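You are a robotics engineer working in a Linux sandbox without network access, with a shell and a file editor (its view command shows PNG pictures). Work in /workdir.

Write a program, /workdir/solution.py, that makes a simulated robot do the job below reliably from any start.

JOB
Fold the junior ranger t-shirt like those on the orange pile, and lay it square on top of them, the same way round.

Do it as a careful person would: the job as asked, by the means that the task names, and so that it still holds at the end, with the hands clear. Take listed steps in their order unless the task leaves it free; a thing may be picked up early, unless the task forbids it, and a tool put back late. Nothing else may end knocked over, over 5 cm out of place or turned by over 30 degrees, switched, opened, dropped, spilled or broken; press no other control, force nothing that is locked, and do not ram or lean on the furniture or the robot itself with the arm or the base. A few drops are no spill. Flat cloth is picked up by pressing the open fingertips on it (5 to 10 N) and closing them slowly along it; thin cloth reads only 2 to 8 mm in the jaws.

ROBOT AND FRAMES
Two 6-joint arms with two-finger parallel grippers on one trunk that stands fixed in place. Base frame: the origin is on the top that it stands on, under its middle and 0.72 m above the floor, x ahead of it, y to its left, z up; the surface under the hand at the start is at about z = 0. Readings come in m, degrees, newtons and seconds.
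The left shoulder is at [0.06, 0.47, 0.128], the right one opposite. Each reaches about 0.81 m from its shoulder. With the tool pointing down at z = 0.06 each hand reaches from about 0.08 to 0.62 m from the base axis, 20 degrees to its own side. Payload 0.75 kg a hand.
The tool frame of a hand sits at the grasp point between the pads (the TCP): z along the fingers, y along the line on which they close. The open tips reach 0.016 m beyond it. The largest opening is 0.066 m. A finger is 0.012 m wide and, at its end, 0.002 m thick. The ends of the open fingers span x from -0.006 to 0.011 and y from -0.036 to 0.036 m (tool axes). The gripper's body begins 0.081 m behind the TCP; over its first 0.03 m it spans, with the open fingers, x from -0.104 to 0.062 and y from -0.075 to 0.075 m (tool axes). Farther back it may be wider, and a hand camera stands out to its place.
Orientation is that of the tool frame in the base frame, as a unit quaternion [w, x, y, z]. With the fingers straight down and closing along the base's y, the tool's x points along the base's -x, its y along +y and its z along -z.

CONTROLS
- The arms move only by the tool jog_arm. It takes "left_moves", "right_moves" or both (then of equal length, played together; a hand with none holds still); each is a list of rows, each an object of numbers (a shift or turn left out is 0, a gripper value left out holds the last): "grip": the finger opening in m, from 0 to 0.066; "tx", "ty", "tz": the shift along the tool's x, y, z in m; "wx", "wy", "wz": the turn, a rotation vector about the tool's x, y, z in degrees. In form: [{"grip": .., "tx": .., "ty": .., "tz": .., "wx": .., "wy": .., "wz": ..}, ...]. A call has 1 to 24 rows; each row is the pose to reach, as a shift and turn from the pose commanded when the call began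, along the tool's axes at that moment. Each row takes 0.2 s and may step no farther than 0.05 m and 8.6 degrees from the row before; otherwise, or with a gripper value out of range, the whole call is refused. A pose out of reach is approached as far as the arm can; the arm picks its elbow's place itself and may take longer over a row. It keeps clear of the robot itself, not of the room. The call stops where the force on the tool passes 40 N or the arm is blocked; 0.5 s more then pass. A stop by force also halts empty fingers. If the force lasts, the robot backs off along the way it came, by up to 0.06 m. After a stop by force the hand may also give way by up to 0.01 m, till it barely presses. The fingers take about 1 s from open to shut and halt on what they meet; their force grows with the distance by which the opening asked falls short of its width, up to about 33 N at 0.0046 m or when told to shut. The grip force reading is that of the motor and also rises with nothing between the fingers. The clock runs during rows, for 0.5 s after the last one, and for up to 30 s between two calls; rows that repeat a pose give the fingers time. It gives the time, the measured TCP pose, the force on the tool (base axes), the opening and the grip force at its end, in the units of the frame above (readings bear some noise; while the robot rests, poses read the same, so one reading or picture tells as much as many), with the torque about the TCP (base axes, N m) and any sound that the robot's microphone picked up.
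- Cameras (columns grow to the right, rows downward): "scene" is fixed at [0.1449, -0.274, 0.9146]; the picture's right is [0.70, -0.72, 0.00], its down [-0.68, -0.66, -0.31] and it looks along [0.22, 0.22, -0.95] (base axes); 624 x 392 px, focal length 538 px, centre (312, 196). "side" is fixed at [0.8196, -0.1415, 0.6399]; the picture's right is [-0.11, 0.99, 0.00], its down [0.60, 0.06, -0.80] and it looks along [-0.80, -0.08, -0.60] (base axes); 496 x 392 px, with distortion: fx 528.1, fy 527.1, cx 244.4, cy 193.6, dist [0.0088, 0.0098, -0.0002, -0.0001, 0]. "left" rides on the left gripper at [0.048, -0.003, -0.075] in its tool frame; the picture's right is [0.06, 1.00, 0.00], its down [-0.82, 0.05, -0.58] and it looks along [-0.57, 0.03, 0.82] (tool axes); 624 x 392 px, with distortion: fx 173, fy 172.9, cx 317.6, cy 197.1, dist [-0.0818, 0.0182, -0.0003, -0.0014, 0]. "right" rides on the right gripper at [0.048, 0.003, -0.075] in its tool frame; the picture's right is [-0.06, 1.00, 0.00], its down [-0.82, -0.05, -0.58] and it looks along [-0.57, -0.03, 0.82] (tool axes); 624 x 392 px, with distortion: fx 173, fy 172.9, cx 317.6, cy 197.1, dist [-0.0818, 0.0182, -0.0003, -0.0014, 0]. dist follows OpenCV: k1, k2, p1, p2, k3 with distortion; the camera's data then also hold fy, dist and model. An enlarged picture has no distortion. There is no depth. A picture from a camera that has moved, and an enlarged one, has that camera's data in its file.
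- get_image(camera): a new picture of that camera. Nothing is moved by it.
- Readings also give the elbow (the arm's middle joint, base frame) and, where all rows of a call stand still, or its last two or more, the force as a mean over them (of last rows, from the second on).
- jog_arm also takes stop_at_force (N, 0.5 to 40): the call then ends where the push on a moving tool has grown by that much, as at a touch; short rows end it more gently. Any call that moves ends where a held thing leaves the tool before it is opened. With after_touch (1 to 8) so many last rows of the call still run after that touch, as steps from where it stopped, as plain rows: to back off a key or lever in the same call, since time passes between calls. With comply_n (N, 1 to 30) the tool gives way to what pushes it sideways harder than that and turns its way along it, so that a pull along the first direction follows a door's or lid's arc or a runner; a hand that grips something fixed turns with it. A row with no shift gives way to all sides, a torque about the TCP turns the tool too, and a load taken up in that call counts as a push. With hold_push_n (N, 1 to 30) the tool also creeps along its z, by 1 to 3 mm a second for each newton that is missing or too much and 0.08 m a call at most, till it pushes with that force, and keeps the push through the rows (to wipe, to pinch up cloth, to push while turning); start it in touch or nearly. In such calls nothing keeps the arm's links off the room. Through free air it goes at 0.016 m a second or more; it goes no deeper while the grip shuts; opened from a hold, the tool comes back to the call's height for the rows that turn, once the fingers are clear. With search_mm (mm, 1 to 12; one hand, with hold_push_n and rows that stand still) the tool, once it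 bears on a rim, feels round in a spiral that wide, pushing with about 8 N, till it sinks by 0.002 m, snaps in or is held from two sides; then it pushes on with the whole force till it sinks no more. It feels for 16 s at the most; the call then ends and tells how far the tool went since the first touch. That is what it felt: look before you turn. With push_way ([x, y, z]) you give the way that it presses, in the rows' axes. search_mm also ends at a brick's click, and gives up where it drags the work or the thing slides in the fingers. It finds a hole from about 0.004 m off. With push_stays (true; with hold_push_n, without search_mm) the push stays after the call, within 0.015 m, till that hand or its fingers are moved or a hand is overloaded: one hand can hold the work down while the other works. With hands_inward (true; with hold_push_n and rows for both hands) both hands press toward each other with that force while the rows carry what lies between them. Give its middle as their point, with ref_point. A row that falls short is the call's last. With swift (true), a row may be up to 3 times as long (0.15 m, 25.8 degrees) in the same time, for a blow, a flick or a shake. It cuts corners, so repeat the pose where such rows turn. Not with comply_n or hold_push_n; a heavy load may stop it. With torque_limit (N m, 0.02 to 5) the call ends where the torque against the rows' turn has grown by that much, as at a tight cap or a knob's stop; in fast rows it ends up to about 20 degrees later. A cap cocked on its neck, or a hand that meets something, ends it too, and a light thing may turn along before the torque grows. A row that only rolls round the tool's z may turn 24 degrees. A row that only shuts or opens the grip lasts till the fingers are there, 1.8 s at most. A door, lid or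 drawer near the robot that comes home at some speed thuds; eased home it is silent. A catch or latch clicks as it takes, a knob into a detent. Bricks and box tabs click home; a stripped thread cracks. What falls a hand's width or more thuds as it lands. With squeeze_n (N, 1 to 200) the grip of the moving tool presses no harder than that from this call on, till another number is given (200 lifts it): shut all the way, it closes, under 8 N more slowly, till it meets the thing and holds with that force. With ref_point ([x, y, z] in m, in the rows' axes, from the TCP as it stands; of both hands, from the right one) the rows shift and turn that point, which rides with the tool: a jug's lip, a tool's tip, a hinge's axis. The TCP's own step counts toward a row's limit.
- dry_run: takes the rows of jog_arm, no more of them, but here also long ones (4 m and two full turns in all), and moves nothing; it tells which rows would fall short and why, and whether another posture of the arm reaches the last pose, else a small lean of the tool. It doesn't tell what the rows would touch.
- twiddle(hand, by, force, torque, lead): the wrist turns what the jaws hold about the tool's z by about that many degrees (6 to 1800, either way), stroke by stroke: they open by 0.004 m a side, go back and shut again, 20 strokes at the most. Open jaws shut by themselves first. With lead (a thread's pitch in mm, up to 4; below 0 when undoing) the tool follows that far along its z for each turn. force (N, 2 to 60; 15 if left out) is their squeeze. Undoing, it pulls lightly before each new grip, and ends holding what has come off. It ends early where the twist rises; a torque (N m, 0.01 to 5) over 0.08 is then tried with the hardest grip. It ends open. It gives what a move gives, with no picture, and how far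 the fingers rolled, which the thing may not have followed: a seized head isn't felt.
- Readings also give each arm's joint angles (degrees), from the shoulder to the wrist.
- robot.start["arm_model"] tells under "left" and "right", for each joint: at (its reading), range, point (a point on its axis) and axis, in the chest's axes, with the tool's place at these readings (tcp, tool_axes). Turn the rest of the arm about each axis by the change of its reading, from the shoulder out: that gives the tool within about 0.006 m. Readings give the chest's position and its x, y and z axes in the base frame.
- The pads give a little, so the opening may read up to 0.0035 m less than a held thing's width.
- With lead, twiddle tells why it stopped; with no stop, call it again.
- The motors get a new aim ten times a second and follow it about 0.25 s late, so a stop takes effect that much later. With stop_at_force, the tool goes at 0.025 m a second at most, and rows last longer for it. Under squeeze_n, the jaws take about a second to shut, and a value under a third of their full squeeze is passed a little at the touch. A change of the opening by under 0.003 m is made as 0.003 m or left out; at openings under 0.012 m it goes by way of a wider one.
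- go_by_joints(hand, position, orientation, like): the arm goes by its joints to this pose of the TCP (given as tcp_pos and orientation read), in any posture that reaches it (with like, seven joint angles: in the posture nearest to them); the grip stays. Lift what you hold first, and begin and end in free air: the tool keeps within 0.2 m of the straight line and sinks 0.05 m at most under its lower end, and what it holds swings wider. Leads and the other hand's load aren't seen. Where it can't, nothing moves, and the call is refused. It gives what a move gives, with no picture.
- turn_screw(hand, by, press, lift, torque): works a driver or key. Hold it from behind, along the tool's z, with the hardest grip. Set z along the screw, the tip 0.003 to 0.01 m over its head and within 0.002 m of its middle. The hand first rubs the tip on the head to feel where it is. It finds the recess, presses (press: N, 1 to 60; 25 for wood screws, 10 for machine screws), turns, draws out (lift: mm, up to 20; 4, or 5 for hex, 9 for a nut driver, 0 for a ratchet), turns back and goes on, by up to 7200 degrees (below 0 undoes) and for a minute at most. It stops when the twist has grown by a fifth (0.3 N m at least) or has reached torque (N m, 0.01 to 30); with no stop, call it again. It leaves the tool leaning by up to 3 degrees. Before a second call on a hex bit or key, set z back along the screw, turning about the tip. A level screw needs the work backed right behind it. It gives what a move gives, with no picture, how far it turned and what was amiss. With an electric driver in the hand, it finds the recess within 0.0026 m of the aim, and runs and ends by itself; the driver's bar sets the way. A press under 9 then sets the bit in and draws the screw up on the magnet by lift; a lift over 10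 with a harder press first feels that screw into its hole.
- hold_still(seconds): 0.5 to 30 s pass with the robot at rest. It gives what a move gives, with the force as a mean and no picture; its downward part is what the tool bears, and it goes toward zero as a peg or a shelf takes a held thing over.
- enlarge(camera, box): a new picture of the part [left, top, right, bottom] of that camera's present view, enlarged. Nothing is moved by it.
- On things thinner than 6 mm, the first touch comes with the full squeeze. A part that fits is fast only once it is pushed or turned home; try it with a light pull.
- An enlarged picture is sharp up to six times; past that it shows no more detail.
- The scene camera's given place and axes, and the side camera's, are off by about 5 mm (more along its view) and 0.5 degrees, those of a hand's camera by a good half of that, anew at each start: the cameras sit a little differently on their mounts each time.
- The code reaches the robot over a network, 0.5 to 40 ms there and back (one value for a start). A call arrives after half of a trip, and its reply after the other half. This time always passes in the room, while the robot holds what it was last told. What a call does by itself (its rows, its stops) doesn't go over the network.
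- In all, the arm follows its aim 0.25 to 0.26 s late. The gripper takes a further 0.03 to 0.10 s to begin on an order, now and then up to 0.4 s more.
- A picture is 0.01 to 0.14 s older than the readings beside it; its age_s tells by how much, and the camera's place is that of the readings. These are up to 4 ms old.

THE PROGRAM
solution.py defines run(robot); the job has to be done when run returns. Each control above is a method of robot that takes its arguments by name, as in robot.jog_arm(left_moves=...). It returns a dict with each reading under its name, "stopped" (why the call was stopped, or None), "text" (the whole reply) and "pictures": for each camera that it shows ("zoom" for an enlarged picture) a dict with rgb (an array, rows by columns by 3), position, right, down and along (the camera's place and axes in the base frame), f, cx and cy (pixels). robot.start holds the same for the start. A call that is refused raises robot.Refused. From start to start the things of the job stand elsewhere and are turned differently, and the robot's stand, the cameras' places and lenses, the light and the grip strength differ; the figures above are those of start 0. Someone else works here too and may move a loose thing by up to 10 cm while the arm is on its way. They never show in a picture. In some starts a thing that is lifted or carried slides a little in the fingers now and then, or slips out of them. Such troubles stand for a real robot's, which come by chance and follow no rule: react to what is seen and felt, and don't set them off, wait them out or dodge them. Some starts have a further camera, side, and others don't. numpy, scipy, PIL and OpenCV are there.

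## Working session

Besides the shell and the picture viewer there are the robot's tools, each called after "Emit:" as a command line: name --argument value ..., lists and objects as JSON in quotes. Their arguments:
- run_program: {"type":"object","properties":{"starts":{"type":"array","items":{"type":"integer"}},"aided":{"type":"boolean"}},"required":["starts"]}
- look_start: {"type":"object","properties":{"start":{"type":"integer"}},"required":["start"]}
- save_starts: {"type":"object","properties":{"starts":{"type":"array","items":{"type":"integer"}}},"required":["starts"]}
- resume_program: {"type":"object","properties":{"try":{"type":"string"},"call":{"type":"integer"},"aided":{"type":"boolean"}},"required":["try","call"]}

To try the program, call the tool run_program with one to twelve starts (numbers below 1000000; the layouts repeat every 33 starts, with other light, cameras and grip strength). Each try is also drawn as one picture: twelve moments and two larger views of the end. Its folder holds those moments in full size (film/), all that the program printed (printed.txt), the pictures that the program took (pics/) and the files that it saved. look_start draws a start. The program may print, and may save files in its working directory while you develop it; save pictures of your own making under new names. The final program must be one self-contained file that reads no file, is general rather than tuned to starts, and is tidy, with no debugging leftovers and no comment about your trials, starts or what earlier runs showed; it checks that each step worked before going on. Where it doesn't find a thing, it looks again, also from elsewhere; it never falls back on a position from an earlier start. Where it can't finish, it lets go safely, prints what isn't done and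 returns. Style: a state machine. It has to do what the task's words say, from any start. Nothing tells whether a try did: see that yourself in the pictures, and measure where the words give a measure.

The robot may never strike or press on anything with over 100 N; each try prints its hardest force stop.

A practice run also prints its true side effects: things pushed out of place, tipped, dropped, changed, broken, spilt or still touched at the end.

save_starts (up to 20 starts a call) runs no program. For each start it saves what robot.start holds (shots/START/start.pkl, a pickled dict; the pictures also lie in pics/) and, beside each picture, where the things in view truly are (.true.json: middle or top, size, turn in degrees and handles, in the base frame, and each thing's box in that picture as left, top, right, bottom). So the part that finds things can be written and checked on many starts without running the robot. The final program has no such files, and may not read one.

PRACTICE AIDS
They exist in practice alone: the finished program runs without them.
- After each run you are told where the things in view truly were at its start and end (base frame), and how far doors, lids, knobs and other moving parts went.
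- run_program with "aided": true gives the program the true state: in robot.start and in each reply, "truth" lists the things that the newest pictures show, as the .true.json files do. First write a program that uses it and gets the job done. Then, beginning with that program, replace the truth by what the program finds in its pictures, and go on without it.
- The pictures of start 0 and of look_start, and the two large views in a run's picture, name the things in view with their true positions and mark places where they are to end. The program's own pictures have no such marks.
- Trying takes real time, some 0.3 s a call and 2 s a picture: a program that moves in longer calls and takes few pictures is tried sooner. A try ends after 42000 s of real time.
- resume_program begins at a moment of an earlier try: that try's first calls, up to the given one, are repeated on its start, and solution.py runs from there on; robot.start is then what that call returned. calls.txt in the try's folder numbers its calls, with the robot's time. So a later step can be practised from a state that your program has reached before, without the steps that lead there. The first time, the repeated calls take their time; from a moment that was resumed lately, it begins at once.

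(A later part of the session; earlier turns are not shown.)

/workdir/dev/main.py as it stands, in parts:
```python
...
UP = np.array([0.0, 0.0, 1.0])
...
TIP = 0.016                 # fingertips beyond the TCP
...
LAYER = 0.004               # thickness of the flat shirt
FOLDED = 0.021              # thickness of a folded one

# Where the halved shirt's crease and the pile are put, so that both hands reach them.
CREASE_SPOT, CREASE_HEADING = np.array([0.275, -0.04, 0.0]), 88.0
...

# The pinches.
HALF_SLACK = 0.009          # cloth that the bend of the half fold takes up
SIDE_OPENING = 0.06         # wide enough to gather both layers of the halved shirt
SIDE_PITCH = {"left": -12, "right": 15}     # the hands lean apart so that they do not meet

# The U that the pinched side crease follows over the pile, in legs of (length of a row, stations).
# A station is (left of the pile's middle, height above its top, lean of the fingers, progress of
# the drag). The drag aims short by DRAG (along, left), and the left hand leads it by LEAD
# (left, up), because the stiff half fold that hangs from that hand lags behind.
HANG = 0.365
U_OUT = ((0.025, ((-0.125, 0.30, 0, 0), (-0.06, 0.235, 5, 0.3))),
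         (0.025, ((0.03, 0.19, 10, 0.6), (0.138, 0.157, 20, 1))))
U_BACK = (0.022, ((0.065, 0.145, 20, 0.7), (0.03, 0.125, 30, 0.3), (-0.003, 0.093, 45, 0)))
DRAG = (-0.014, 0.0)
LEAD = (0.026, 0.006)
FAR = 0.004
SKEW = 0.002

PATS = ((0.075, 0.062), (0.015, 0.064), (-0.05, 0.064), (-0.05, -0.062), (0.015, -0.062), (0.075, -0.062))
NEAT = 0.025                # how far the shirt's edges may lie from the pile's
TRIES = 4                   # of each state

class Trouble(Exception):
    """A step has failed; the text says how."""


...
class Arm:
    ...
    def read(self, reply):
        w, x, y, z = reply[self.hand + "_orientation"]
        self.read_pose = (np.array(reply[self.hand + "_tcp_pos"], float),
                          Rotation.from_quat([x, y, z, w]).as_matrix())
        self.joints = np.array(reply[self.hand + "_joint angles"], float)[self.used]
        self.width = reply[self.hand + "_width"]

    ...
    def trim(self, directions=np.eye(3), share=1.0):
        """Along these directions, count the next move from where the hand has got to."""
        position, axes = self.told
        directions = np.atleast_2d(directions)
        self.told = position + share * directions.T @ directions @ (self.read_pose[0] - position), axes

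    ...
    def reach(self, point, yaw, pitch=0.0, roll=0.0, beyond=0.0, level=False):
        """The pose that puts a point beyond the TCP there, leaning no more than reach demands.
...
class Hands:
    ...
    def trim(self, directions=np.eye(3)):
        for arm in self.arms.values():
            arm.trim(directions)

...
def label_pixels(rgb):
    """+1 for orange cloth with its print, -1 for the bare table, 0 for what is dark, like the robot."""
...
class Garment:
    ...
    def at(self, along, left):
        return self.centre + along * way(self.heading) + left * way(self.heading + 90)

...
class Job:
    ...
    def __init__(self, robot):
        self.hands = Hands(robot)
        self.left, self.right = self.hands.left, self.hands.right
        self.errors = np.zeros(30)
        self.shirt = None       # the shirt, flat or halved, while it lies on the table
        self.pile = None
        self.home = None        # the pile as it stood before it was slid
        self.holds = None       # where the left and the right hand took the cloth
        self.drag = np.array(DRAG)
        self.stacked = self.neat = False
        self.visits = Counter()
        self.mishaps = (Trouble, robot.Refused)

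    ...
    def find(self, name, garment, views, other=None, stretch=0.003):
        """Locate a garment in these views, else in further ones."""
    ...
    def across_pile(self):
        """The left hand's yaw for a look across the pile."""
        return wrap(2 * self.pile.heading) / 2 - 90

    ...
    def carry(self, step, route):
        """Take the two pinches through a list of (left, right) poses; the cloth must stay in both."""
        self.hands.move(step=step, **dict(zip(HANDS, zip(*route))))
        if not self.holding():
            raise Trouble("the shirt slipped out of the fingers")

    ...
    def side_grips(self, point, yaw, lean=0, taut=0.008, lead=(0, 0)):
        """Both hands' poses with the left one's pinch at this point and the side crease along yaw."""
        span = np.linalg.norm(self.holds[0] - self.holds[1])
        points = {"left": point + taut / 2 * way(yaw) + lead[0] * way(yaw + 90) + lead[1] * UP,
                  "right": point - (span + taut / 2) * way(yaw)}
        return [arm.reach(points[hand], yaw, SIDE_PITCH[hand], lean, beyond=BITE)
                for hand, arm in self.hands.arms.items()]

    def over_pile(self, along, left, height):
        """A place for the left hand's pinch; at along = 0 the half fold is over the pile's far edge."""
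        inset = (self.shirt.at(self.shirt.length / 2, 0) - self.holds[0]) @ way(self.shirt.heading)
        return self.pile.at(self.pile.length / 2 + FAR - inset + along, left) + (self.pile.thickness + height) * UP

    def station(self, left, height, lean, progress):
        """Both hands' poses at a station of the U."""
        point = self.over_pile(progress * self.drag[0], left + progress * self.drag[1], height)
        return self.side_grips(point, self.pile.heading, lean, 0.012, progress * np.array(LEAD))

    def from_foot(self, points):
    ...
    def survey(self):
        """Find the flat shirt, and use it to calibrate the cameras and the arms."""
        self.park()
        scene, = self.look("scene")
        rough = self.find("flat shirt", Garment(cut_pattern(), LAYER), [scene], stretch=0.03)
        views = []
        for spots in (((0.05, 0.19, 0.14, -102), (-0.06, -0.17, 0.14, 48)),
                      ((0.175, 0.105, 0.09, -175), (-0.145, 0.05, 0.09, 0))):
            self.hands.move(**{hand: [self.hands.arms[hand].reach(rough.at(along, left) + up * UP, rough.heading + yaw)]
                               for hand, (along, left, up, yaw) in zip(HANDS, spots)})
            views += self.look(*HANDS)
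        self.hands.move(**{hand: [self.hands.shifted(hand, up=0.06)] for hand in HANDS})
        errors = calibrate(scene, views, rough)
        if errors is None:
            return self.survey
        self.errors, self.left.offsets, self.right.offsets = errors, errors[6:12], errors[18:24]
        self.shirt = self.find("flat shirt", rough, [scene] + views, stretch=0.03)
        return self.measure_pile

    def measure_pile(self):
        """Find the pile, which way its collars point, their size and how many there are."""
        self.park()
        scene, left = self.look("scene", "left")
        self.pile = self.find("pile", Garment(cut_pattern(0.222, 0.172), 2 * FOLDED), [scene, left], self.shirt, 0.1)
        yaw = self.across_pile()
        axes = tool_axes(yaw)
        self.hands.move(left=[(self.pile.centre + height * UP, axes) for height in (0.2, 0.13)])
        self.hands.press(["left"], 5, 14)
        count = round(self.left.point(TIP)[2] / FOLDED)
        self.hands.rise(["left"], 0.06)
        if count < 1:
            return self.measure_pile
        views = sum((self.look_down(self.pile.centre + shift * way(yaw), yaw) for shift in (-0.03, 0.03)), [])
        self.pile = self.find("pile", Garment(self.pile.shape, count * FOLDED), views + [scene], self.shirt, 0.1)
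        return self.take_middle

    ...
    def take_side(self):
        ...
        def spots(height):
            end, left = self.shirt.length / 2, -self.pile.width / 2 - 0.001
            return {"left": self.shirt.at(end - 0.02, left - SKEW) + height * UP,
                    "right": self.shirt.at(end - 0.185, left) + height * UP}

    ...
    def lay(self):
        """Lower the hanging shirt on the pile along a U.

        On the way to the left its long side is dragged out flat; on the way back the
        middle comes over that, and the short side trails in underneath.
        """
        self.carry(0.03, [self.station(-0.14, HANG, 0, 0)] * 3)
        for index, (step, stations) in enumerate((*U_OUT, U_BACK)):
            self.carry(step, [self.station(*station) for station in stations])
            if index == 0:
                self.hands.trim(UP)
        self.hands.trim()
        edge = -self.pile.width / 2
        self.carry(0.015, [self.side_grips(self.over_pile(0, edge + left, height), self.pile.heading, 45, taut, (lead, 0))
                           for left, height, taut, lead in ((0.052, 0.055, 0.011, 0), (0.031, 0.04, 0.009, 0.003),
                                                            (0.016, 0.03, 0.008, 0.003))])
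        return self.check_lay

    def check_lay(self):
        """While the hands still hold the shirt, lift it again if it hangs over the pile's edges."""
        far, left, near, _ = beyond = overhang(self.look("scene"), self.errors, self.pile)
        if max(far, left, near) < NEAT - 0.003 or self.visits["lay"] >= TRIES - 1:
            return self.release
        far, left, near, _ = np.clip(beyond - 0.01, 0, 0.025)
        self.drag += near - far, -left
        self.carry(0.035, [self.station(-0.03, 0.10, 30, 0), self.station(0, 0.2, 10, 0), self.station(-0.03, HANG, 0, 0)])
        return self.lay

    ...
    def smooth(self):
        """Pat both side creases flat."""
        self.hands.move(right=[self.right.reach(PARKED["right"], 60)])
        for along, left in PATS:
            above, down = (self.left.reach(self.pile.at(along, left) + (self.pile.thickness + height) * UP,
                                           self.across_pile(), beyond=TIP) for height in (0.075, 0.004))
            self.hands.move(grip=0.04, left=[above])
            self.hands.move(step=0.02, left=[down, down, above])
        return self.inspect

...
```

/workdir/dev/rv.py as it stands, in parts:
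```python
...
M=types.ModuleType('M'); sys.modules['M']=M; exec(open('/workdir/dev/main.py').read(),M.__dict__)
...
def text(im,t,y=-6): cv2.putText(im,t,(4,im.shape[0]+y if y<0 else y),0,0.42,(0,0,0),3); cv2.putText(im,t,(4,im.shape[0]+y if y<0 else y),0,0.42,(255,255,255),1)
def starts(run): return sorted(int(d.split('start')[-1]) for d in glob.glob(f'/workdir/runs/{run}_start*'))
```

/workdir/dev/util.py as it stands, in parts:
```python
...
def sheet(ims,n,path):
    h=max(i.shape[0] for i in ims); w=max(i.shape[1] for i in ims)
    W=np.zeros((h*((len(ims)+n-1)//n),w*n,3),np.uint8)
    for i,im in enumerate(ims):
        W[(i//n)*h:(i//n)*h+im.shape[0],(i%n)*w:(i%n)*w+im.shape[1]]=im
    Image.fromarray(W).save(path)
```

```bash
cd /workdir/dev && grep -h -B1 "STATE measure_pile" ../runs/0[12]*_start*/log.txt | grep -o "sup[0-9.]*" | sort | uniq -c | head -5; cat > /tmp/edit2.py <<'E'
s=open('main.py').read()
def rep(a,b):
    global s
    assert s.count(a)==1,(a,s.count(a))
    s=s.replace(a,b)
rep('''        count = round(self.left.point(TIP)[2] / FOLDED)
''','''        count = round((self.left.point(TIP)[2] + SINK) / FOLDED)
''')
rep('''FOLDED = 0.021              # thickness of a folded one
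''','''FOLDED = 0.021              # thickness of a folded one
SINK = 0.006                # how much thinner a pile feels than it is
''')
i=s.index('# The pinches.'); j=s.index('\n\nclass Trouble')
s=s[:i]+'''HALF_SLACK = 0.009          # cloth that the bend of the half fold takes up
SIDE_OPENING = 0.06         # wide enough to gather both layers of the halved shirt
SIDE_PITCH = {"left": -12, "right": 15}     # the hands lean apart so that they do not meet
HANG = 0.365                # height at which the halved shirt hangs clear of the pile

# Stations of the U that the pinched side crease follows, as (left of the pile's middle,
# height above its top, lean of the fingers, progress of the drag).
U_DOWN = ((-0.125, 0.30, 0, 0), (-0.06, 0.235, 5, 0.3))
U_OUT = ((0.03, 0.19, 10, 0.6), (0.135, 0.157, 20, 1))
U_BACK = ((0.065, 0.145, 20, 0.7), (0.03, 0.125, 30, 0.3), (-0.003, 0.093, 45, 0))
U_UP = ((-0.03, 0.10, 30, 0), (0.0, 0.20, 10, 0), (-0.03, HANG, 0, 0))
# The stiff half fold lags and strays outward as it is dragged. So the drag veers toward the
# collar by VEER (along, left), and the left hand leads the right by LEAD (left, up).
VEER = (-0.014, 0.0)
LEAD = (0.026, 0.006)

NEAT = 0.025                # how far the shirt's edges may lie from the pile's
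TRIES = 4                   # how often a state may be entered
'''+s[j:]
rep('self.drag = np.array(DRAG)','self.veer = np.array(VEER)')
s=s.replace('self.drag','self.veer')
rep('left - SKEW','left - 0.002')
rep('self.pile.length / 2 + FAR - inset + along','self.pile.length / 2 + 0.004 - inset + along')
i=s.index('        self.carry(0.03, [self.station(-0.14'); j=s.index('        return self.check_lay')
s=s[:i]+'''        self.follow(0.03, [(-0.14, HANG, 0, 0)] * 3)
        self.follow(0.025, U_DOWN)
        self.hands.trim(UP)
        self.follow(0.025, U_OUT)
        self.follow(0.022, U_BACK)
        self.hands.trim()
        edge = -self.pile.width / 2
        landing = ((0.052, 0.055, 0.011, 0), (0.031, 0.04, 0.009, 0.003), (0.016, 0.03, 0.008, 0.003))
        self.carry(0.015, [self.side_grips(self.over_pile(0, edge + inside, height), self.pile.heading,
                                           45, taut, (lead, 0)) for inside, height, taut, lead in landing])
'''+s[j:]
rep('''        self.carry(0.035, [self.station(-0.03, 0.10, 30, 0), self.station(0, 0.2, 10, 0), self.station(-0.03, HANG, 0, 0)])
''','''        self.follow(0.035, U_UP)
''')
rep('''    def station(self, left, height, lean, progress):
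        """Both hands' poses at a station of the U."""
        point = self.over_pile(progress * self.veer[0], left + progress * self.veer[1], height)
        return self.side_grips(point, self.pile.heading, lean, 0.012, progress * np.array(LEAD))
''','''    def follow(self, step, stations):
        """Carry the side crease, pulled taut, through these stations of the U."""
        along, aside = self.veer
        self.carry(step, [self.side_grips(self.over_pile(progress * along, left + progress * aside, height),
                                          self.pile.heading, lean, 0.012, progress * np.array(LEAD))
                          for left, height, lean, progress in stations])
''')
rep('''        for along, left in PATS:
''','''        for along, side in ((0.075, 1), (0.015, 1), (-0.05, 1), (-0.05, -1), (0.015, -1), (0.075, -1)):
''')
rep('''            above, down = (self.left.reach(self.pile.at(along, left) + (self.pile.thickness + height) * UP,
                                           self.across_pile(), beyond=TIP) for height in (0.075, 0.004))
''','''            spot = self.pile.at(along, side * (self.pile.width / 2 - 0.023)) + self.pile.thickness * UP
            above, down = (self.left.reach(spot + height * UP, self.across_pile(), beyond=TIP)
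                           for height in (0.075, 0.004))
''')
rep('''        self.shirt = self.find("flat shirt", rough, [scene] + views, stretch=0.03)
''','''        self.shirt = self.find("flat shirt", rough, [scene] + views, stretch=0.03)
        if self.shirt.support < 0.7:
            raise Trouble("the shirt does not lie flat")
''')
open('main.py','w').write(s)
E
python3 /tmp/edit2.py; awk 'length>120{print FILENAME": "FNR": "length}' main.py; sed -n '1,66p' main.py; sed -n '/^# -* the job/,$p' main.py
```

```text
      2 sup0.99
    117 sup1.00
      1 sup1.01
"""Fold the flat T-shirt like those on the pile and lay it square on top of them.

Both hands lift the shirt by its middle and lay it down halved, collar on top.
The left hand slides the pile to where both hands reach it. The halved shirt is
lifted by one side crease and lowered on the pile along a U, which tucks both
sides under. Then the pile is slid back to its place.

Lengths are in metres and angles in degrees, in the base frame.
"""
from collections import Counter
from contextlib import suppress
from dataclasses import dataclass, replace

import cv2
import numpy as np
from scipy.optimize import least_squares
from scipy.spatial import cKDTree
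from scipy.spatial.transform import Rotation

HANDS = ("left", "right")
UP = np.array([0.0, 0.0, 1.0])
WIDE_OPEN = 0.066
TIP = 0.016                 # fingertips beyond the TCP
BITE = 0.008                # pinched cloth beyond the TCP
PRESS = 9                   # newtons on the cloth during a pinch

# Left half of a T-shirt's outline, as (distance from the collar's tips, distance
# from the middle line). It is stretched to fit what the pictures show.
PATTERN = np.array([(0.016, 0.0), (0.013, 0.025), (0.0, 0.054), (0.048, 0.160), (0.105, 0.257),
                    (0.201, 0.204), (0.185, 0.166), (0.448, 0.166)])
# The same once it has hung from its middle, which tucks the ends of its sleeves under.
TUCKED = np.r_[PATTERN[:4], [(0.07, 0.2), (0.15, 0.212), (0.185, 0.19), (0.19, 0.166)], PATTERN[-1:]]
LAYER = 0.004               # thickness of the flat shirt
FOLDED = 0.021              # thickness of a folded one
SINK = 0.006                # how much thinner a pile feels than it is

# Where the halved shirt's crease and the pile are put, so that both hands reach them.
CREASE_SPOT, CREASE_HEADING = np.array([0.275, -0.04, 0.0]), 88.0
WORK_SPOT, WORK_HEADING = np.array([0.265, 0.115, 0.0]), 12.0
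LANE = 0.205                # y at which the left hand fits behind the pile
NEAR = 0.018                # a pile this close to its goal is left there
PARKED = {"left": np.array([0.30, 0.50, 0.30]), "right": np.array([0.33, -0.52, 0.22])}

HALF_SLACK = 0.009          # cloth that the bend of the half fold takes up
SIDE_OPENING = 0.06         # wide enough to gather both layers of the halved shirt
SIDE_PITCH = {"left": -12, "right": 15}     # the hands lean apart so that they do not meet
HANG = 0.365                # height at which the halved shirt hangs clear of the pile

# Stations of the U that the pinched side crease follows, as (left of the pile's middle,
# height above its top, lean of the fingers, progress of the drag).
U_DOWN = ((-0.125, 0.30, 0, 0), (-0.06, 0.235, 5, 0.3))
U_OUT = ((0.03, 0.19, 10, 0.6), (0.135, 0.157, 20, 1))
U_BACK = ((0.065, 0.145, 20, 0.7), (0.03, 0.125, 30, 0.3), (-0.003, 0.093, 45, 0))
U_UP = ((-0.03, 0.10, 30, 0), (0.0, 0.20, 10, 0), (-0.03, HANG, 0, 0))
# The stiff half fold lags and strays outward as it is dragged. So the drag veers toward the
# collar by VEER (along, left), and the left hand leads the right by LEAD (left, up).
VEER = (-0.014, 0.0)
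LEAD = (0.026, 0.006)

NEAT = 0.025                # how far the shirt's edges may lie from the pile's
TRIES = 4                   # how often a state may be entered


class Trouble(Exception):
    """A step has failed; the text says how."""

# ---------------------------------------------------------------- the job

class Job:
    """The state machine. Each state does one step, checks it and returns the next state."""

    def __init__(self, robot):
        self.hands = Hands(robot)
        self.left, self.right = self.hands.left, self.hands.right
        self.errors = np.zeros(30)
        self.shirt = None       # the shirt, flat or halved, while it lies on the table
        self.pile = None
        self.home = None        # the pile as it stood before it was slid
        self.holds = None       # where the left and the right hand took the cloth
        self.veer = np.array(VEER)
        self.stacked = self.neat = False
        self.visits = Counter()
        self.mishaps = (Trouble, robot.Refused)

    # ---- looking

    def look(self, *cameras):
        return [View(self.hands, camera) for camera in cameras]

    def look_down(self, point, yaw, height=0.33):
        """A view from the left hand with this point in the part that its fingers leave free."""
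        self.hands.move(grip=WIDE_OPEN, left=[self.left.reach(point + 0.02 * way(yaw) + height * UP, yaw)])
        return self.look("left")

    def look_around(self):
        """Views from ever new places over the table."""
        for y in (0.35, 0.15, 0.5):
            self.hands.move(grip=WIDE_OPEN, left=[self.left.reach(np.array([0.33, y, 0.36]), -90)],
                            right=[self.right.reach(np.array([0.33, -y - 0.05, 0.36]), 90)])
            yield self.look("left", "right", "scene")

    def find(self, name, garment, views, other=None, stretch=0.003):
        """Locate a garment in these views, else in further ones."""
        more = self.look_around()
        while (found := locate(views, self.errors, garment, other, stretch)) is None:
            extra = next(more, None)
            if extra is None:
                raise Trouble(f"the {name} was not found")
            views = views[-3:] + extra
        return found

    def across_pile(self):
        """The left hand's yaw for a look across the pile."""
        return wrap(2 * self.pile.heading) / 2 - 90

    def check_pile(self):
        views = self.look_down(self.pile.centre, self.across_pile())
        self.pile = self.find("pile", self.pile, views, self.shirt)

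    def park(self):
        self.hands.move(grip=WIDE_OPEN, left=[self.left.reach(PARKED["left"], -90, 15)],
                        right=[self.right.reach(PARKED["right"], 60)])

    # ---- handling

    def holding(self, least=0.001):
        return min(self.left.width, self.right.width) > least

    def carry(self, step, route):
        """Take the two pinches through a list of (left, right) poses; the cloth must stay in both."""
        self.hands.move(step=step, **dict(zip(HANDS, zip(*route))))
        if not self.holding():
            raise Trouble("the shirt slipped out of the fingers")

    def put_back(self):
        """Undo a pinch that has not taken the cloth well."""
        self.hands.move(step=0.02, **{hand: [self.hands.shifted(hand, up=-0.015)] for hand in HANDS})
        self.hands.play({hand: [(None, 0.04)] for hand in HANDS})
        self.hands.move(**{hand: [self.hands.shifted(hand, up=0.1)] for hand in HANDS})

    def clear_hands(self):
        """After a mishap, set down whatever the hands hold, open them and raise them."""
        top = self.pile.thickness if self.pile else 0
        if any(0.001 < arm.width < 0.02 for arm in self.hands.arms.values()):
            sink = max(min(arm.point(TIP)[2] for arm in self.hands.arms.values()) - top - 0.04, 0)
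            with suppress(*self.mishaps):
                self.hands.move(step=0.02, **{hand: [self.hands.shifted(hand, up=-sink)] for hand in HANDS})
        with suppress(*self.mishaps):
            self.hands.play({hand: [(None, 0.04)] for hand in HANDS})
        for hand, arm in self.hands.arms.items():
            if arm.point(TIP)[2] < top + 0.1:
                with suppress(*self.mishaps):
                    self.hands.move(step=0.025, **{hand: [self.hands.shifted(hand, up=0.08, back=0.04)]})

    def side_grips(self, point, yaw, lean=0, taut=0.008, lead=(0, 0)):
        """Both hands' poses with the left one's pinch at this point and the side crease along yaw."""
        span = np.linalg.norm(self.holds[0] - self.holds[1])
        points = {"left": point + taut / 2 * way(yaw) + lead[0] * way(yaw + 90) + lead[1] * UP,
                  "right": point - (span + taut / 2) * way(yaw)}
        return [arm.reach(points[hand], yaw, SIDE_PITCH[hand], lean, beyond=BITE)
                for hand, arm in self.hands.arms.items()]

    def over_pile(self, along, left, height):
        """A place for the left hand's pinch; at along = 0 the half fold is over the pile's far edge."""
        inset = (self.shirt.at(self.shirt.length / 2, 0) - self.holds[0]) @ way(self.shirt.heading)
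        return self.pile.at(self.pile.length / 2 + 0.004 - inset + along, left) + (self.pile.thickness + height) * UP

    def follow(self, step, stations):
        """Carry the side crease, pulled taut, through these stations of the U."""
        along, aside = self.veer
        self.carry(step, [self.side_grips(self.over_pile(progress * along, left + progress * aside, height),
                                          self.pile.heading, lean, 0.012, progress * np.array(LEAD))
                          for left, height, lean, progress in stations])

    def from_foot(self, points):
        """Distance from the left arm's foot."""
        return np.linalg.norm((points - self.left.pivots[0])[..., :2], axis=-1)

    def push_pile(self, side, distance, swing, raised):
        """Push with both open fingertips on the lowest shirt, this far and steering by swing.

        side is the push's direction from the pile's heading, a multiple of 90.
        """
        pile = self.pile
        deep, wide = (pile.width, pile.length) if side % 180 else (pile.length, pile.width)
        swing = np.clip(swing, -np.degrees(10 * distance), np.degrees(10 * distance))
        gyration = (pile.length ** 2 + pile.width ** 2) / 12
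        offset = np.clip(-gyration * np.radians(swing) / distance, 0.045 - wide / 2, wide / 2 - 0.045)
        centre, heading = pile.centre, wrap(pile.heading + side)
        backwards = abs(wrap(heading + swing / 2 + 45)) > 90     # keeps the wrist away from its stops

        def hand(gap, height):
            tips = centre - (deep / 2 + gap) * way(heading) + offset * way(heading + 90) + height * UP
            outward = way(heading + 90) * np.sign(way(heading + 90) @ (tips - self.left.pivots[0]))
            tips = next((tips + shift * outward for shift in np.arange(0, 0.04, 0.004)
                         if self.from_foot(tips + shift * outward) > 0.205), tips + 0.04 * outward)
            yaw, pitch = (heading - 180, -15) if backwards else (heading, 15)
            return self.left.reach(tips, yaw, pitch, beyond=TIP, level=True)

        height = (0.007 if backwards else 0.011) + raised   # lower tips jam on the table, higher ones part the pile
        self.hands.move(grip=WIDE_OPEN, left=[hand(0.04, pile.thickness + 0.07)])
        self.hands.move(step=0.025, left=[hand(0.04, 0.016), hand(0.028, height + 0.002)])
        legs, count = [[hand(0.018, height)]], int(distance / 0.012) + 1
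        for index in range(count):
            centre = centre + distance / count * way(heading + swing / count / 2)
            heading += swing / count
            legs += [[]] if index % 4 == 0 else []
            legs[-1].append(hand(0.009, height))
        for leg in legs:
            self.left.trim(UP, 0.7)
            self.hands.move(step=0.015, left=leg)
        self.pile = replace(pile, centre=centre, heading=wrap(heading - side))
        self.hands.move(step=0.03, left=[hand(0.038, 0.016), hand(0.04, pile.thickness + 0.09)])

    def next_push(self, centre, heading):
        """The (side, distance, swing) of the next push toward this place, or None once it is there."""
        pile = self.pile
        swing = wrap(heading - pile.heading)

        def split(lengthwise):
            ways = np.c_[way(lengthwise), way(pile.heading + swing / 2 + 90)]
            return np.linalg.solve(ways[:2], (centre - pile.centre)[:2])

        along, across = split(pile.heading)
        steer = swing if abs(across) < NEAR else 0
        if along < -NEAR:       # toward the robot, but not up against the left arm's foot
            steps = np.arange(0, -along, 0.002)[:, None]
            clear = (self.from_foot(pile.at(-steps, 0)) > 0.26) & (self.from_foot(pile.at(-steps, 0.12)) > 0.2)
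            room = 0.002 * np.cumprod(clear).sum()
            if room > NEAR:
                return 180, room, steer
            across = split(heading)[1]
        elif along > NEAR:      # away from it: the hand has to fit between the trunk and that foot
            wrist = pile.at(-pile.length / 2 - 0.17, 0)
            if abs(wrist[1] - LANE) < 0.06 or wrist[0] > 0.2:
                return 0, along, steer
            if along > 1.6 * NEAR:
                shift = LANE - pile.centre[1]
                return 90 * np.sign(shift), max(abs(shift), NEAR), wrap(-pile.heading)
        if abs(across) > NEAR or abs(swing) > 9:
            return 90 if across > 0 else -90, max(abs(across), NEAR), swing
        return None

    def slide_pile(self, centre, heading):
        """Push the pile to this place, looking after each push. Tells whether it got there."""
        raised = 0.0
        for _ in range(8):
            push = self.next_push(centre, heading)
            if push is None:
                break
            try:
                self.push_pile(*push, raised)
            except Trouble:
                raised = 0.003
                self.hands.move(step=0.025, left=[self.hands.shifted("left", back=0.13)])
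            self.check_pile()
        return self.pile_at(centre, heading)

    def pile_at(self, centre, heading):
        return np.linalg.norm(centre - self.pile.centre) < 0.04 and abs(wrap(heading - self.pile.heading)) < 15

    # ---- states

    def survey(self):
        """Find the flat shirt, and use it to calibrate the cameras and the arms."""
        self.park()
        scene, = self.look("scene")
        rough = self.find("flat shirt", Garment(cut_pattern(), LAYER), [scene], stretch=0.03)
        views = []
        for spots in (((0.05, 0.19, 0.14, -102), (-0.06, -0.17, 0.14, 48)),
                      ((0.175, 0.105, 0.09, -175), (-0.145, 0.05, 0.09, 0))):
            self.hands.move(**{hand: [self.hands.arms[hand].reach(rough.at(along, left) + up * UP, rough.heading + yaw)]
                               for hand, (along, left, up, yaw) in zip(HANDS, spots)})
            views += self.look(*HANDS)
        self.hands.move(**{hand: [self.hands.shifted(hand, up=0.06)] for hand in HANDS})
        errors = calibrate(scene, views, rough)
        if errors is None:
            return self.survey
        self.errors, self.left.offsets, self.right.offsets = errors, errors[6:12], errors[18:24]
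        self.shirt = self.find("flat shirt", rough, [scene] + views, stretch=0.03)
        if self.shirt.support < 0.7:
            raise Trouble("the shirt does not lie flat")
        return self.measure_pile

    def measure_pile(self):
        """Find the pile, which way its collars point, their size and how many there are."""
        self.park()
        scene, left = self.look("scene", "left")
        self.pile = self.find("pile", Garment(cut_pattern(0.222, 0.172), 2 * FOLDED), [scene, left], self.shirt, 0.1)
        yaw = self.across_pile()
        axes = tool_axes(yaw)
        self.hands.move(left=[(self.pile.centre + height * UP, axes) for height in (0.2, 0.13)])
        self.hands.press(["left"], 5, 14)
        count = round((self.left.point(TIP)[2] + SINK) / FOLDED)
        self.hands.rise(["left"], 0.06)
        if count < 1:
            return self.measure_pile
        views = sum((self.look_down(self.pile.centre + shift * way(yaw), yaw) for shift in (-0.03, 0.03)), [])
        self.pile = self.find("pile", Garment(self.pile.shape, count * FOLDED), views + [scene], self.shirt, 0.1)
        return self.take_middle

    def take_middle(self):
        """Pinch the shirt near both sides, as far from its collar as the folded ones are long."""
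        def spots():
            along, out = self.pile.length + HALF_SLACK - self.shirt.length / 2, self.shirt.width / 2 - 0.021
            return {hand: (self.shirt.at(along, sign * out), tool_axes(self.shirt.heading - sign * 90))
                    for hand, sign in zip(HANDS, (1, -1))}

        self.hands.move(**{hand: [(spot + 0.14 * UP, axes)] for hand, (spot, axes) in spots().items()})
        seen = locate(self.look("left", "right", "scene"), self.errors, self.shirt, self.pile)
        if not agree(seen, self.shirt):
            return self.survey
        self.shirt = seen
        self.holds = self.hands.pinch(spots(), 0.04 + 0.004 * (self.visits["take_middle"] - 1), LAYER)
        if not self.holding():
            self.put_back()
            return self.take_middle
        return self.halve

    def halve(self):
        """Let both halves hang from the hands, then draw them down flat with the collar's half on top."""
        middle, span = sum(self.holds) / 2, np.linalg.norm(self.holds[0] - self.holds[1]) + 0.002
        length, heading = self.pile.length + HALF_SLACK, self.shirt.heading

        def grips(point, height, yaw, lean):
            return [arm.reach(point + sign * span / 2 * way(yaw + 90) + height * UP, yaw - sign * 90,
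                              roll=-sign * lean, beyond=BITE) for arm, sign in ((self.left, 1), (self.right, -1))]

        def laying(short, height, lean):
            return grips(CREASE_SPOT - short * way(CREASE_HEADING), height, CREASE_HEADING, lean)

        hang = length + 0.045
        self.carry(0.03, [grips(middle, height, heading, 0) for height in (hang / 2, hang)])
        above = CREASE_SPOT - (length + 0.015) * way(CREASE_HEADING)
        self.carry(0.035, [grips(middle + part * (above - middle), hang - 0.015 * part,
                                 heading + part * wrap(CREASE_HEADING - heading), 15 * part)
                           for part in (0.25, 0.5, 0.75, 1)])
        self.carry(0.025, [laying(length - 0.025, length - 0.025, 20), laying(0.12, 0.115, 35)])
        self.hands.trim()
        self.carry(0.018, [laying(0.05, 0.05, 35), laying(0, 0.022, 35)])
        self.hands.let_go({"left": (CREASE_HEADING - 90, 0, -35), "right": (CREASE_HEADING + 90, 0, 35)})
        stretch = np.array([self.shirt.length, self.shirt.width / 2]) / PATTERN[-1]
        self.shirt = Garment(cut_pattern(length / stretch[0], half=TUCKED) * stretch, 2.5 * LAYER,
                             CREASE_SPOT - length / 2 * way(CREASE_HEADING), CREASE_HEADING)
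        self.park()
        self.shirt = self.find("halved shirt", self.shirt, self.look("scene", "left", "right"), self.pile,
                               (0.03, 0.003))
        return self.fetch_pile

    def fetch_pile(self):
        """Slide the pile to where both hands reach it."""
        self.check_pile()
        self.home = self.home or self.pile
        if not self.slide_pile(WORK_SPOT, WORK_HEADING):
            raise Trouble("the pile could not be brought within reach of both hands")
        return self.take_side

    def take_side(self):
        """Pinch both layers at the ends of the line where the right side is to fold under."""
        def spots(height):
            end, left = self.shirt.length / 2, -self.pile.width / 2 - 0.001
            return {"left": self.shirt.at(end - 0.02, left - 0.002) + height * UP,
                    "right": self.shirt.at(end - 0.185, left) + height * UP}

        def pose(hand, spot):
            return self.hands.arms[hand].reach(spot, self.shirt.heading, SIDE_PITCH[hand], level=True)

        self.park()
        scene = self.look("scene")
        above = self.look_down(self.pile.centre, self.across_pile())
        self.pile = self.find("pile", self.pile, scene + above, self.shirt)
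        if not self.pile_at(WORK_SPOT, WORK_HEADING):
            return self.fetch_pile
        self.shirt = self.find("halved shirt", self.shirt, scene, self.pile)
        self.hands.move(left=[self.left.reach(self.shirt.at(0.16, -0.09) + 0.22 * UP, self.shirt.heading - 90)])
        self.hands.move(**{hand: [pose(hand, spot - np.sign(SIDE_PITCH[hand]) * 0.04 * way(self.shirt.heading))]
                           for hand, spot in spots(0.13).items()})
        views = self.look("left", "right", "scene")
        if not (agree(locate(views, self.errors, self.shirt, self.pile), self.shirt)
                and agree(locate(views, self.errors, self.pile, self.shirt), self.pile)):
            return self.take_side
        self.holds = self.hands.pinch({hand: (flat(spot), pose(hand, spot)[1]) for hand, spot in spots(0.06).items()},
                                      SIDE_OPENING, 2 * LAYER)
        if not self.holding(0.004):
            self.put_back()
            return self.take_side
        return self.lift

    def lift(self):
        """Let the halved shirt hang from its side crease and bring it beside the pile."""
        hold, heading, hang = self.holds[0], self.shirt.heading, self.pile.thickness + HANG
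        lifted = hold + 0.07 * way(heading + 90) + 0.04 * way(heading)
        self.carry(0.035, [self.side_grips(hold + part * (lifted - hold) + height * UP, heading)
                           for part, height in ((0.5, 0.15), (0.9, 0.28), (1, hang - 0.01))])
        beside = self.over_pile(0, -self.pile.width / 2 - 0.015, 0) - self.pile.thickness * UP
        self.carry(0.035, [self.side_grips(lifted + part * (beside - lifted) + hang * UP,
                                           heading + part * wrap(self.pile.heading - heading))
                           for part in (0.25, 0.5, 0.75, 1)])
        return self.lay

    def lay(self):
        """Lower the hanging shirt on the pile along a U.

        On the way to the left its long side is dragged out flat; on the way back the
        middle comes over that, and the short side trails in underneath.
        """
        self.follow(0.03, [(-0.14, HANG, 0, 0)] * 3)
        self.follow(0.025, U_DOWN)
        self.hands.trim(UP)
        self.follow(0.025, U_OUT)
        self.follow(0.022, U_BACK)
        self.hands.trim()
        edge = -self.pile.width / 2
        landing = ((0.052, 0.055, 0.011, 0), (0.031, 0.04, 0.009, 0.003), (0.016, 0.03, 0.008, 0.003))
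        self.carry(0.015, [self.side_grips(self.over_pile(0, edge + inside, height), self.pile.heading,
                                           45, taut, (lead, 0)) for inside, height, taut, lead in landing])
        return self.check_lay

    def check_lay(self):
        """While the hands still hold the shirt, lift it again if it hangs over the pile's edges."""
        far, left, near, _ = beyond = overhang(self.look("scene"), self.errors, self.pile)
        if max(far, left, near) < NEAT - 0.003 or self.visits["lay"] >= TRIES - 1:
            return self.release
        far, left, near, _ = np.clip(beyond - 0.01, 0, 0.025)
        self.veer += near - far, -left
        self.follow(0.035, U_UP)
        return self.lay

    def release(self):
        self.hands.let_go({hand: (self.pile.heading, pitch, 35) for hand, pitch in SIDE_PITCH.items()})
        self.shirt, self.holds, self.stacked = None, None, True
        return self.smooth

    def smooth(self):
        """Pat both side creases flat."""
        self.hands.move(right=[self.right.reach(PARKED["right"], 60)])
        for along, side in ((0.075, 1), (0.015, 1), (-0.05, 1), (-0.05, -1), (0.015, -1), (0.075, -1)):
            spot = self.pile.at(along, side * (self.pile.width / 2 - 0.023)) + self.pile.thickness * UP
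            above, down = (self.left.reach(spot + height * UP, self.across_pile(), beyond=TIP)
                           for height in (0.075, 0.004))
            self.hands.move(grip=0.04, left=[above])
            self.hands.move(step=0.02, left=[down, down, above])
        return self.inspect

    def inspect(self):
        """Check from above that the pile, with the shirt on it, has kept its outline."""
        views = sum((self.look_down(self.pile.at(0, left), self.across_pile(), 0.35) for left in (-0.04, 0.04)), [])
        self.neat = np.abs(overhang(views, self.errors, self.pile)).max() < NEAT
        self.pile = self.find("pile", replace(self.pile, thickness=self.pile.thickness + FOLDED), views, stretch=0.05)
        return self.return_pile

    def return_pile(self):
        """Slide the pile back to where it stood."""
        if self.home and not self.slide_pile(self.home.centre, self.home.heading):
            raise Trouble("the pile could not be slid back")
        return self.finish

    def finish(self):
        self.park()

    # ---- running

    def fall_back(self, failed):
        """The state that follows when this one has failed and the hands are clear again."""
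        return {self.take_middle: self.survey, self.halve: self.survey,
                self.lift: self.take_side, self.lay: self.take_side, self.check_lay: self.take_side,
                self.release: self.smooth, self.smooth: self.inspect}.get(failed, failed)

    def run(self):
        state, reason = self.survey, None
        while state is not None:
            self.visits[state.__name__] += 1
            if self.visits[state.__name__] > TRIES:
                reason = reason or f"{state.__name__} did not succeed"
                state = {self.return_pile: self.finish, self.finish: None}.get(state, self.return_pile)
                continue
            try:
                state = state()
            except self.mishaps as mishap:
                reason = f"{state.__name__}: {mishap}"
                self.clear_hands()
                state = self.fall_back(state)
        self.report(reason)

    def report(self, reason):
        undone = []
        if not self.stacked:
            undone.append("the shirt is not folded on the pile")
        elif not self.neat:
            undone.append("the shirt is not seen to lie square on the pile")
        if self.home and not self.pile_at(self.home.centre, self.home.heading):
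            undone.append("the pile is not back in its place")
        if undone:
            print("Not done:", "; ".join(undone) + (f" ({reason})" if reason else ""))
        else:
            print("Done: the shirt lies folded on the pile.")


def run(robot):
    Job(robot).run()
```

```bash
cd /workdir/runs/020_start70 && ls . film; ls pics | tail -5; cat printed.txt; tail -3 calls.txt
```

```text
.:
calls.txt
film
film.png
log.txt
pics
printed.txt
rec.pkl
solution.py

film:
00_0s.png
01_13s.png
02_31s.png
03_49s.png
04_61s.png
05_81s.png
06_99s.png
07_113s.png
08_132s.png
09_152s.png
10_180s.png
11_212s.png
142_left.png
152_left.json
152_left.png
162_left.json
162_left.png
Done: the shirt lies folded on the pile.
136 210.0 s jog_arm
137 210.0 s get_image
138 211.8 s jog_arm
```

View /workdir/runs/020_start70/film.png

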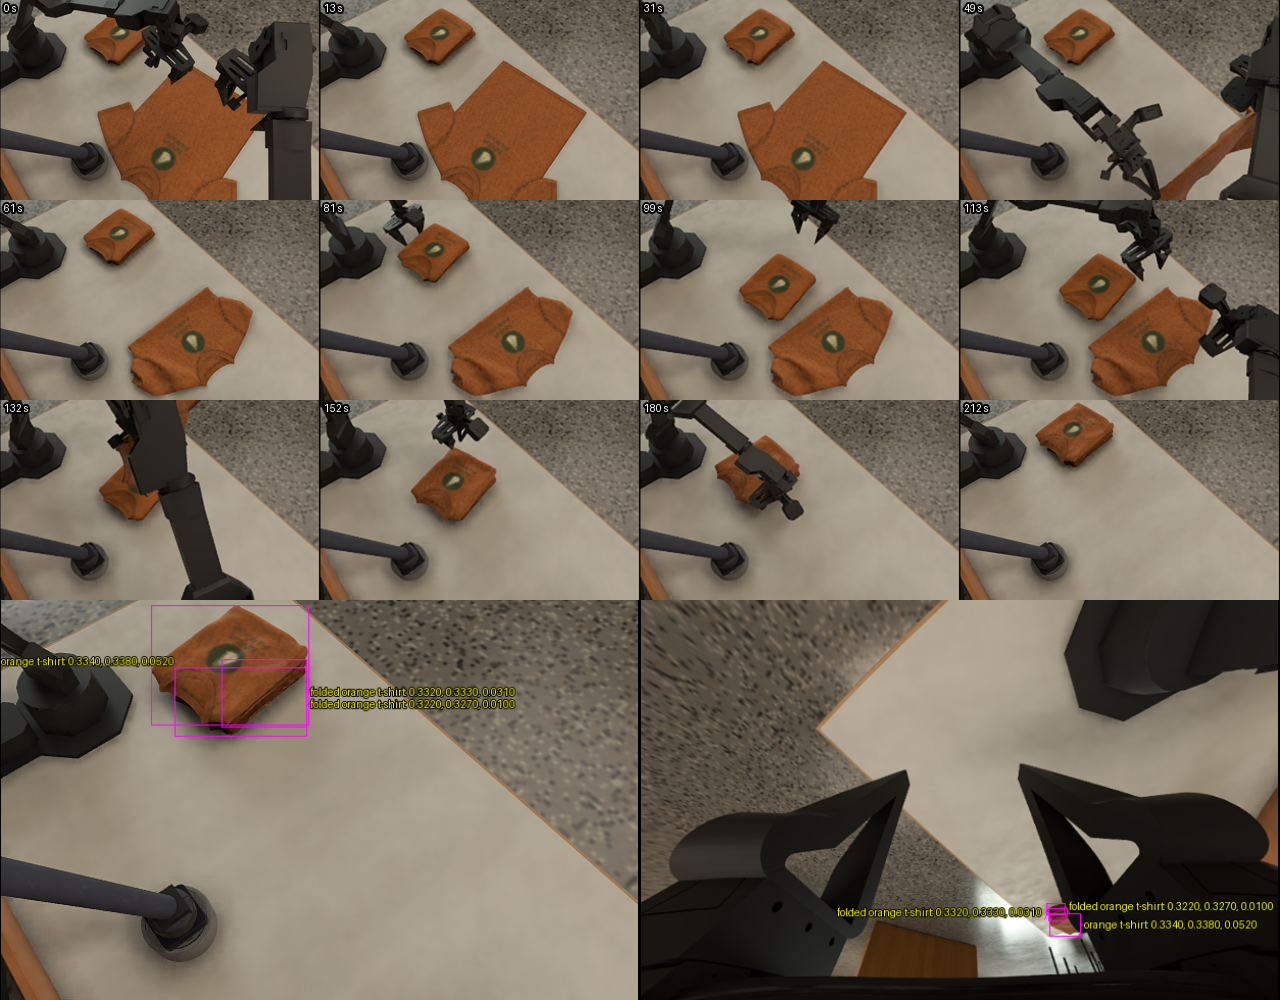

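```bash
cd /workdir/dev && cat > end.py <<'E'
"""last scene view (enlarged) and last look down of each try of RUN, from the files that every run leaves"""
import sys,glob,json,re
from rv import *
run=sys.argv[1]; ims=[]
for s in list(map(int,sys.argv[2:])) or starts(run):
    d=f'/workdir/runs/{run}_start{s}'
    im=cv2.cvtColor(cv2.imread(sorted(glob.glob(d+'/film/*.png'))[-1]),cv2.COLOR_BGR2RGB)
    m=(M.label_pixels(im)>0).astype(np.uint8); m[:,:60]=0
    n,lab,st,c=cv2.connectedComponentsWithStats(m); k=1+np.argmax(st[1:,4]); x,y=c[k].astype(int)
    a=np.pad(im,((100,100),(100,100),(0,0)))[y+20:y+180,x+10:x+190]; a=cv2.resize(a,None,fx=2,fy=2,interpolation=cv2.INTER_CUBIC)
    b=cv2.cvtColor(cv2.imread(sorted(glob.glob(d+'/pics/*_left.png'))[-1]),cv2.COLOR_BGR2RGB)[0:200,200:425]; b=cv2.resize(b,(360,320),interpolation=cv2.INTER_CUBIC)
    f=lambda i:np.clip(i*(215/np.percentile(i,95)),0,255).astype(np.uint8)
    o=np.hstack([f(a),f(b)]); text(o,str(s)); ims.append(o)
sheet(ims,3,'/tmp/a.png')
E
python3 end.py 020
```

```text
(no output)
```

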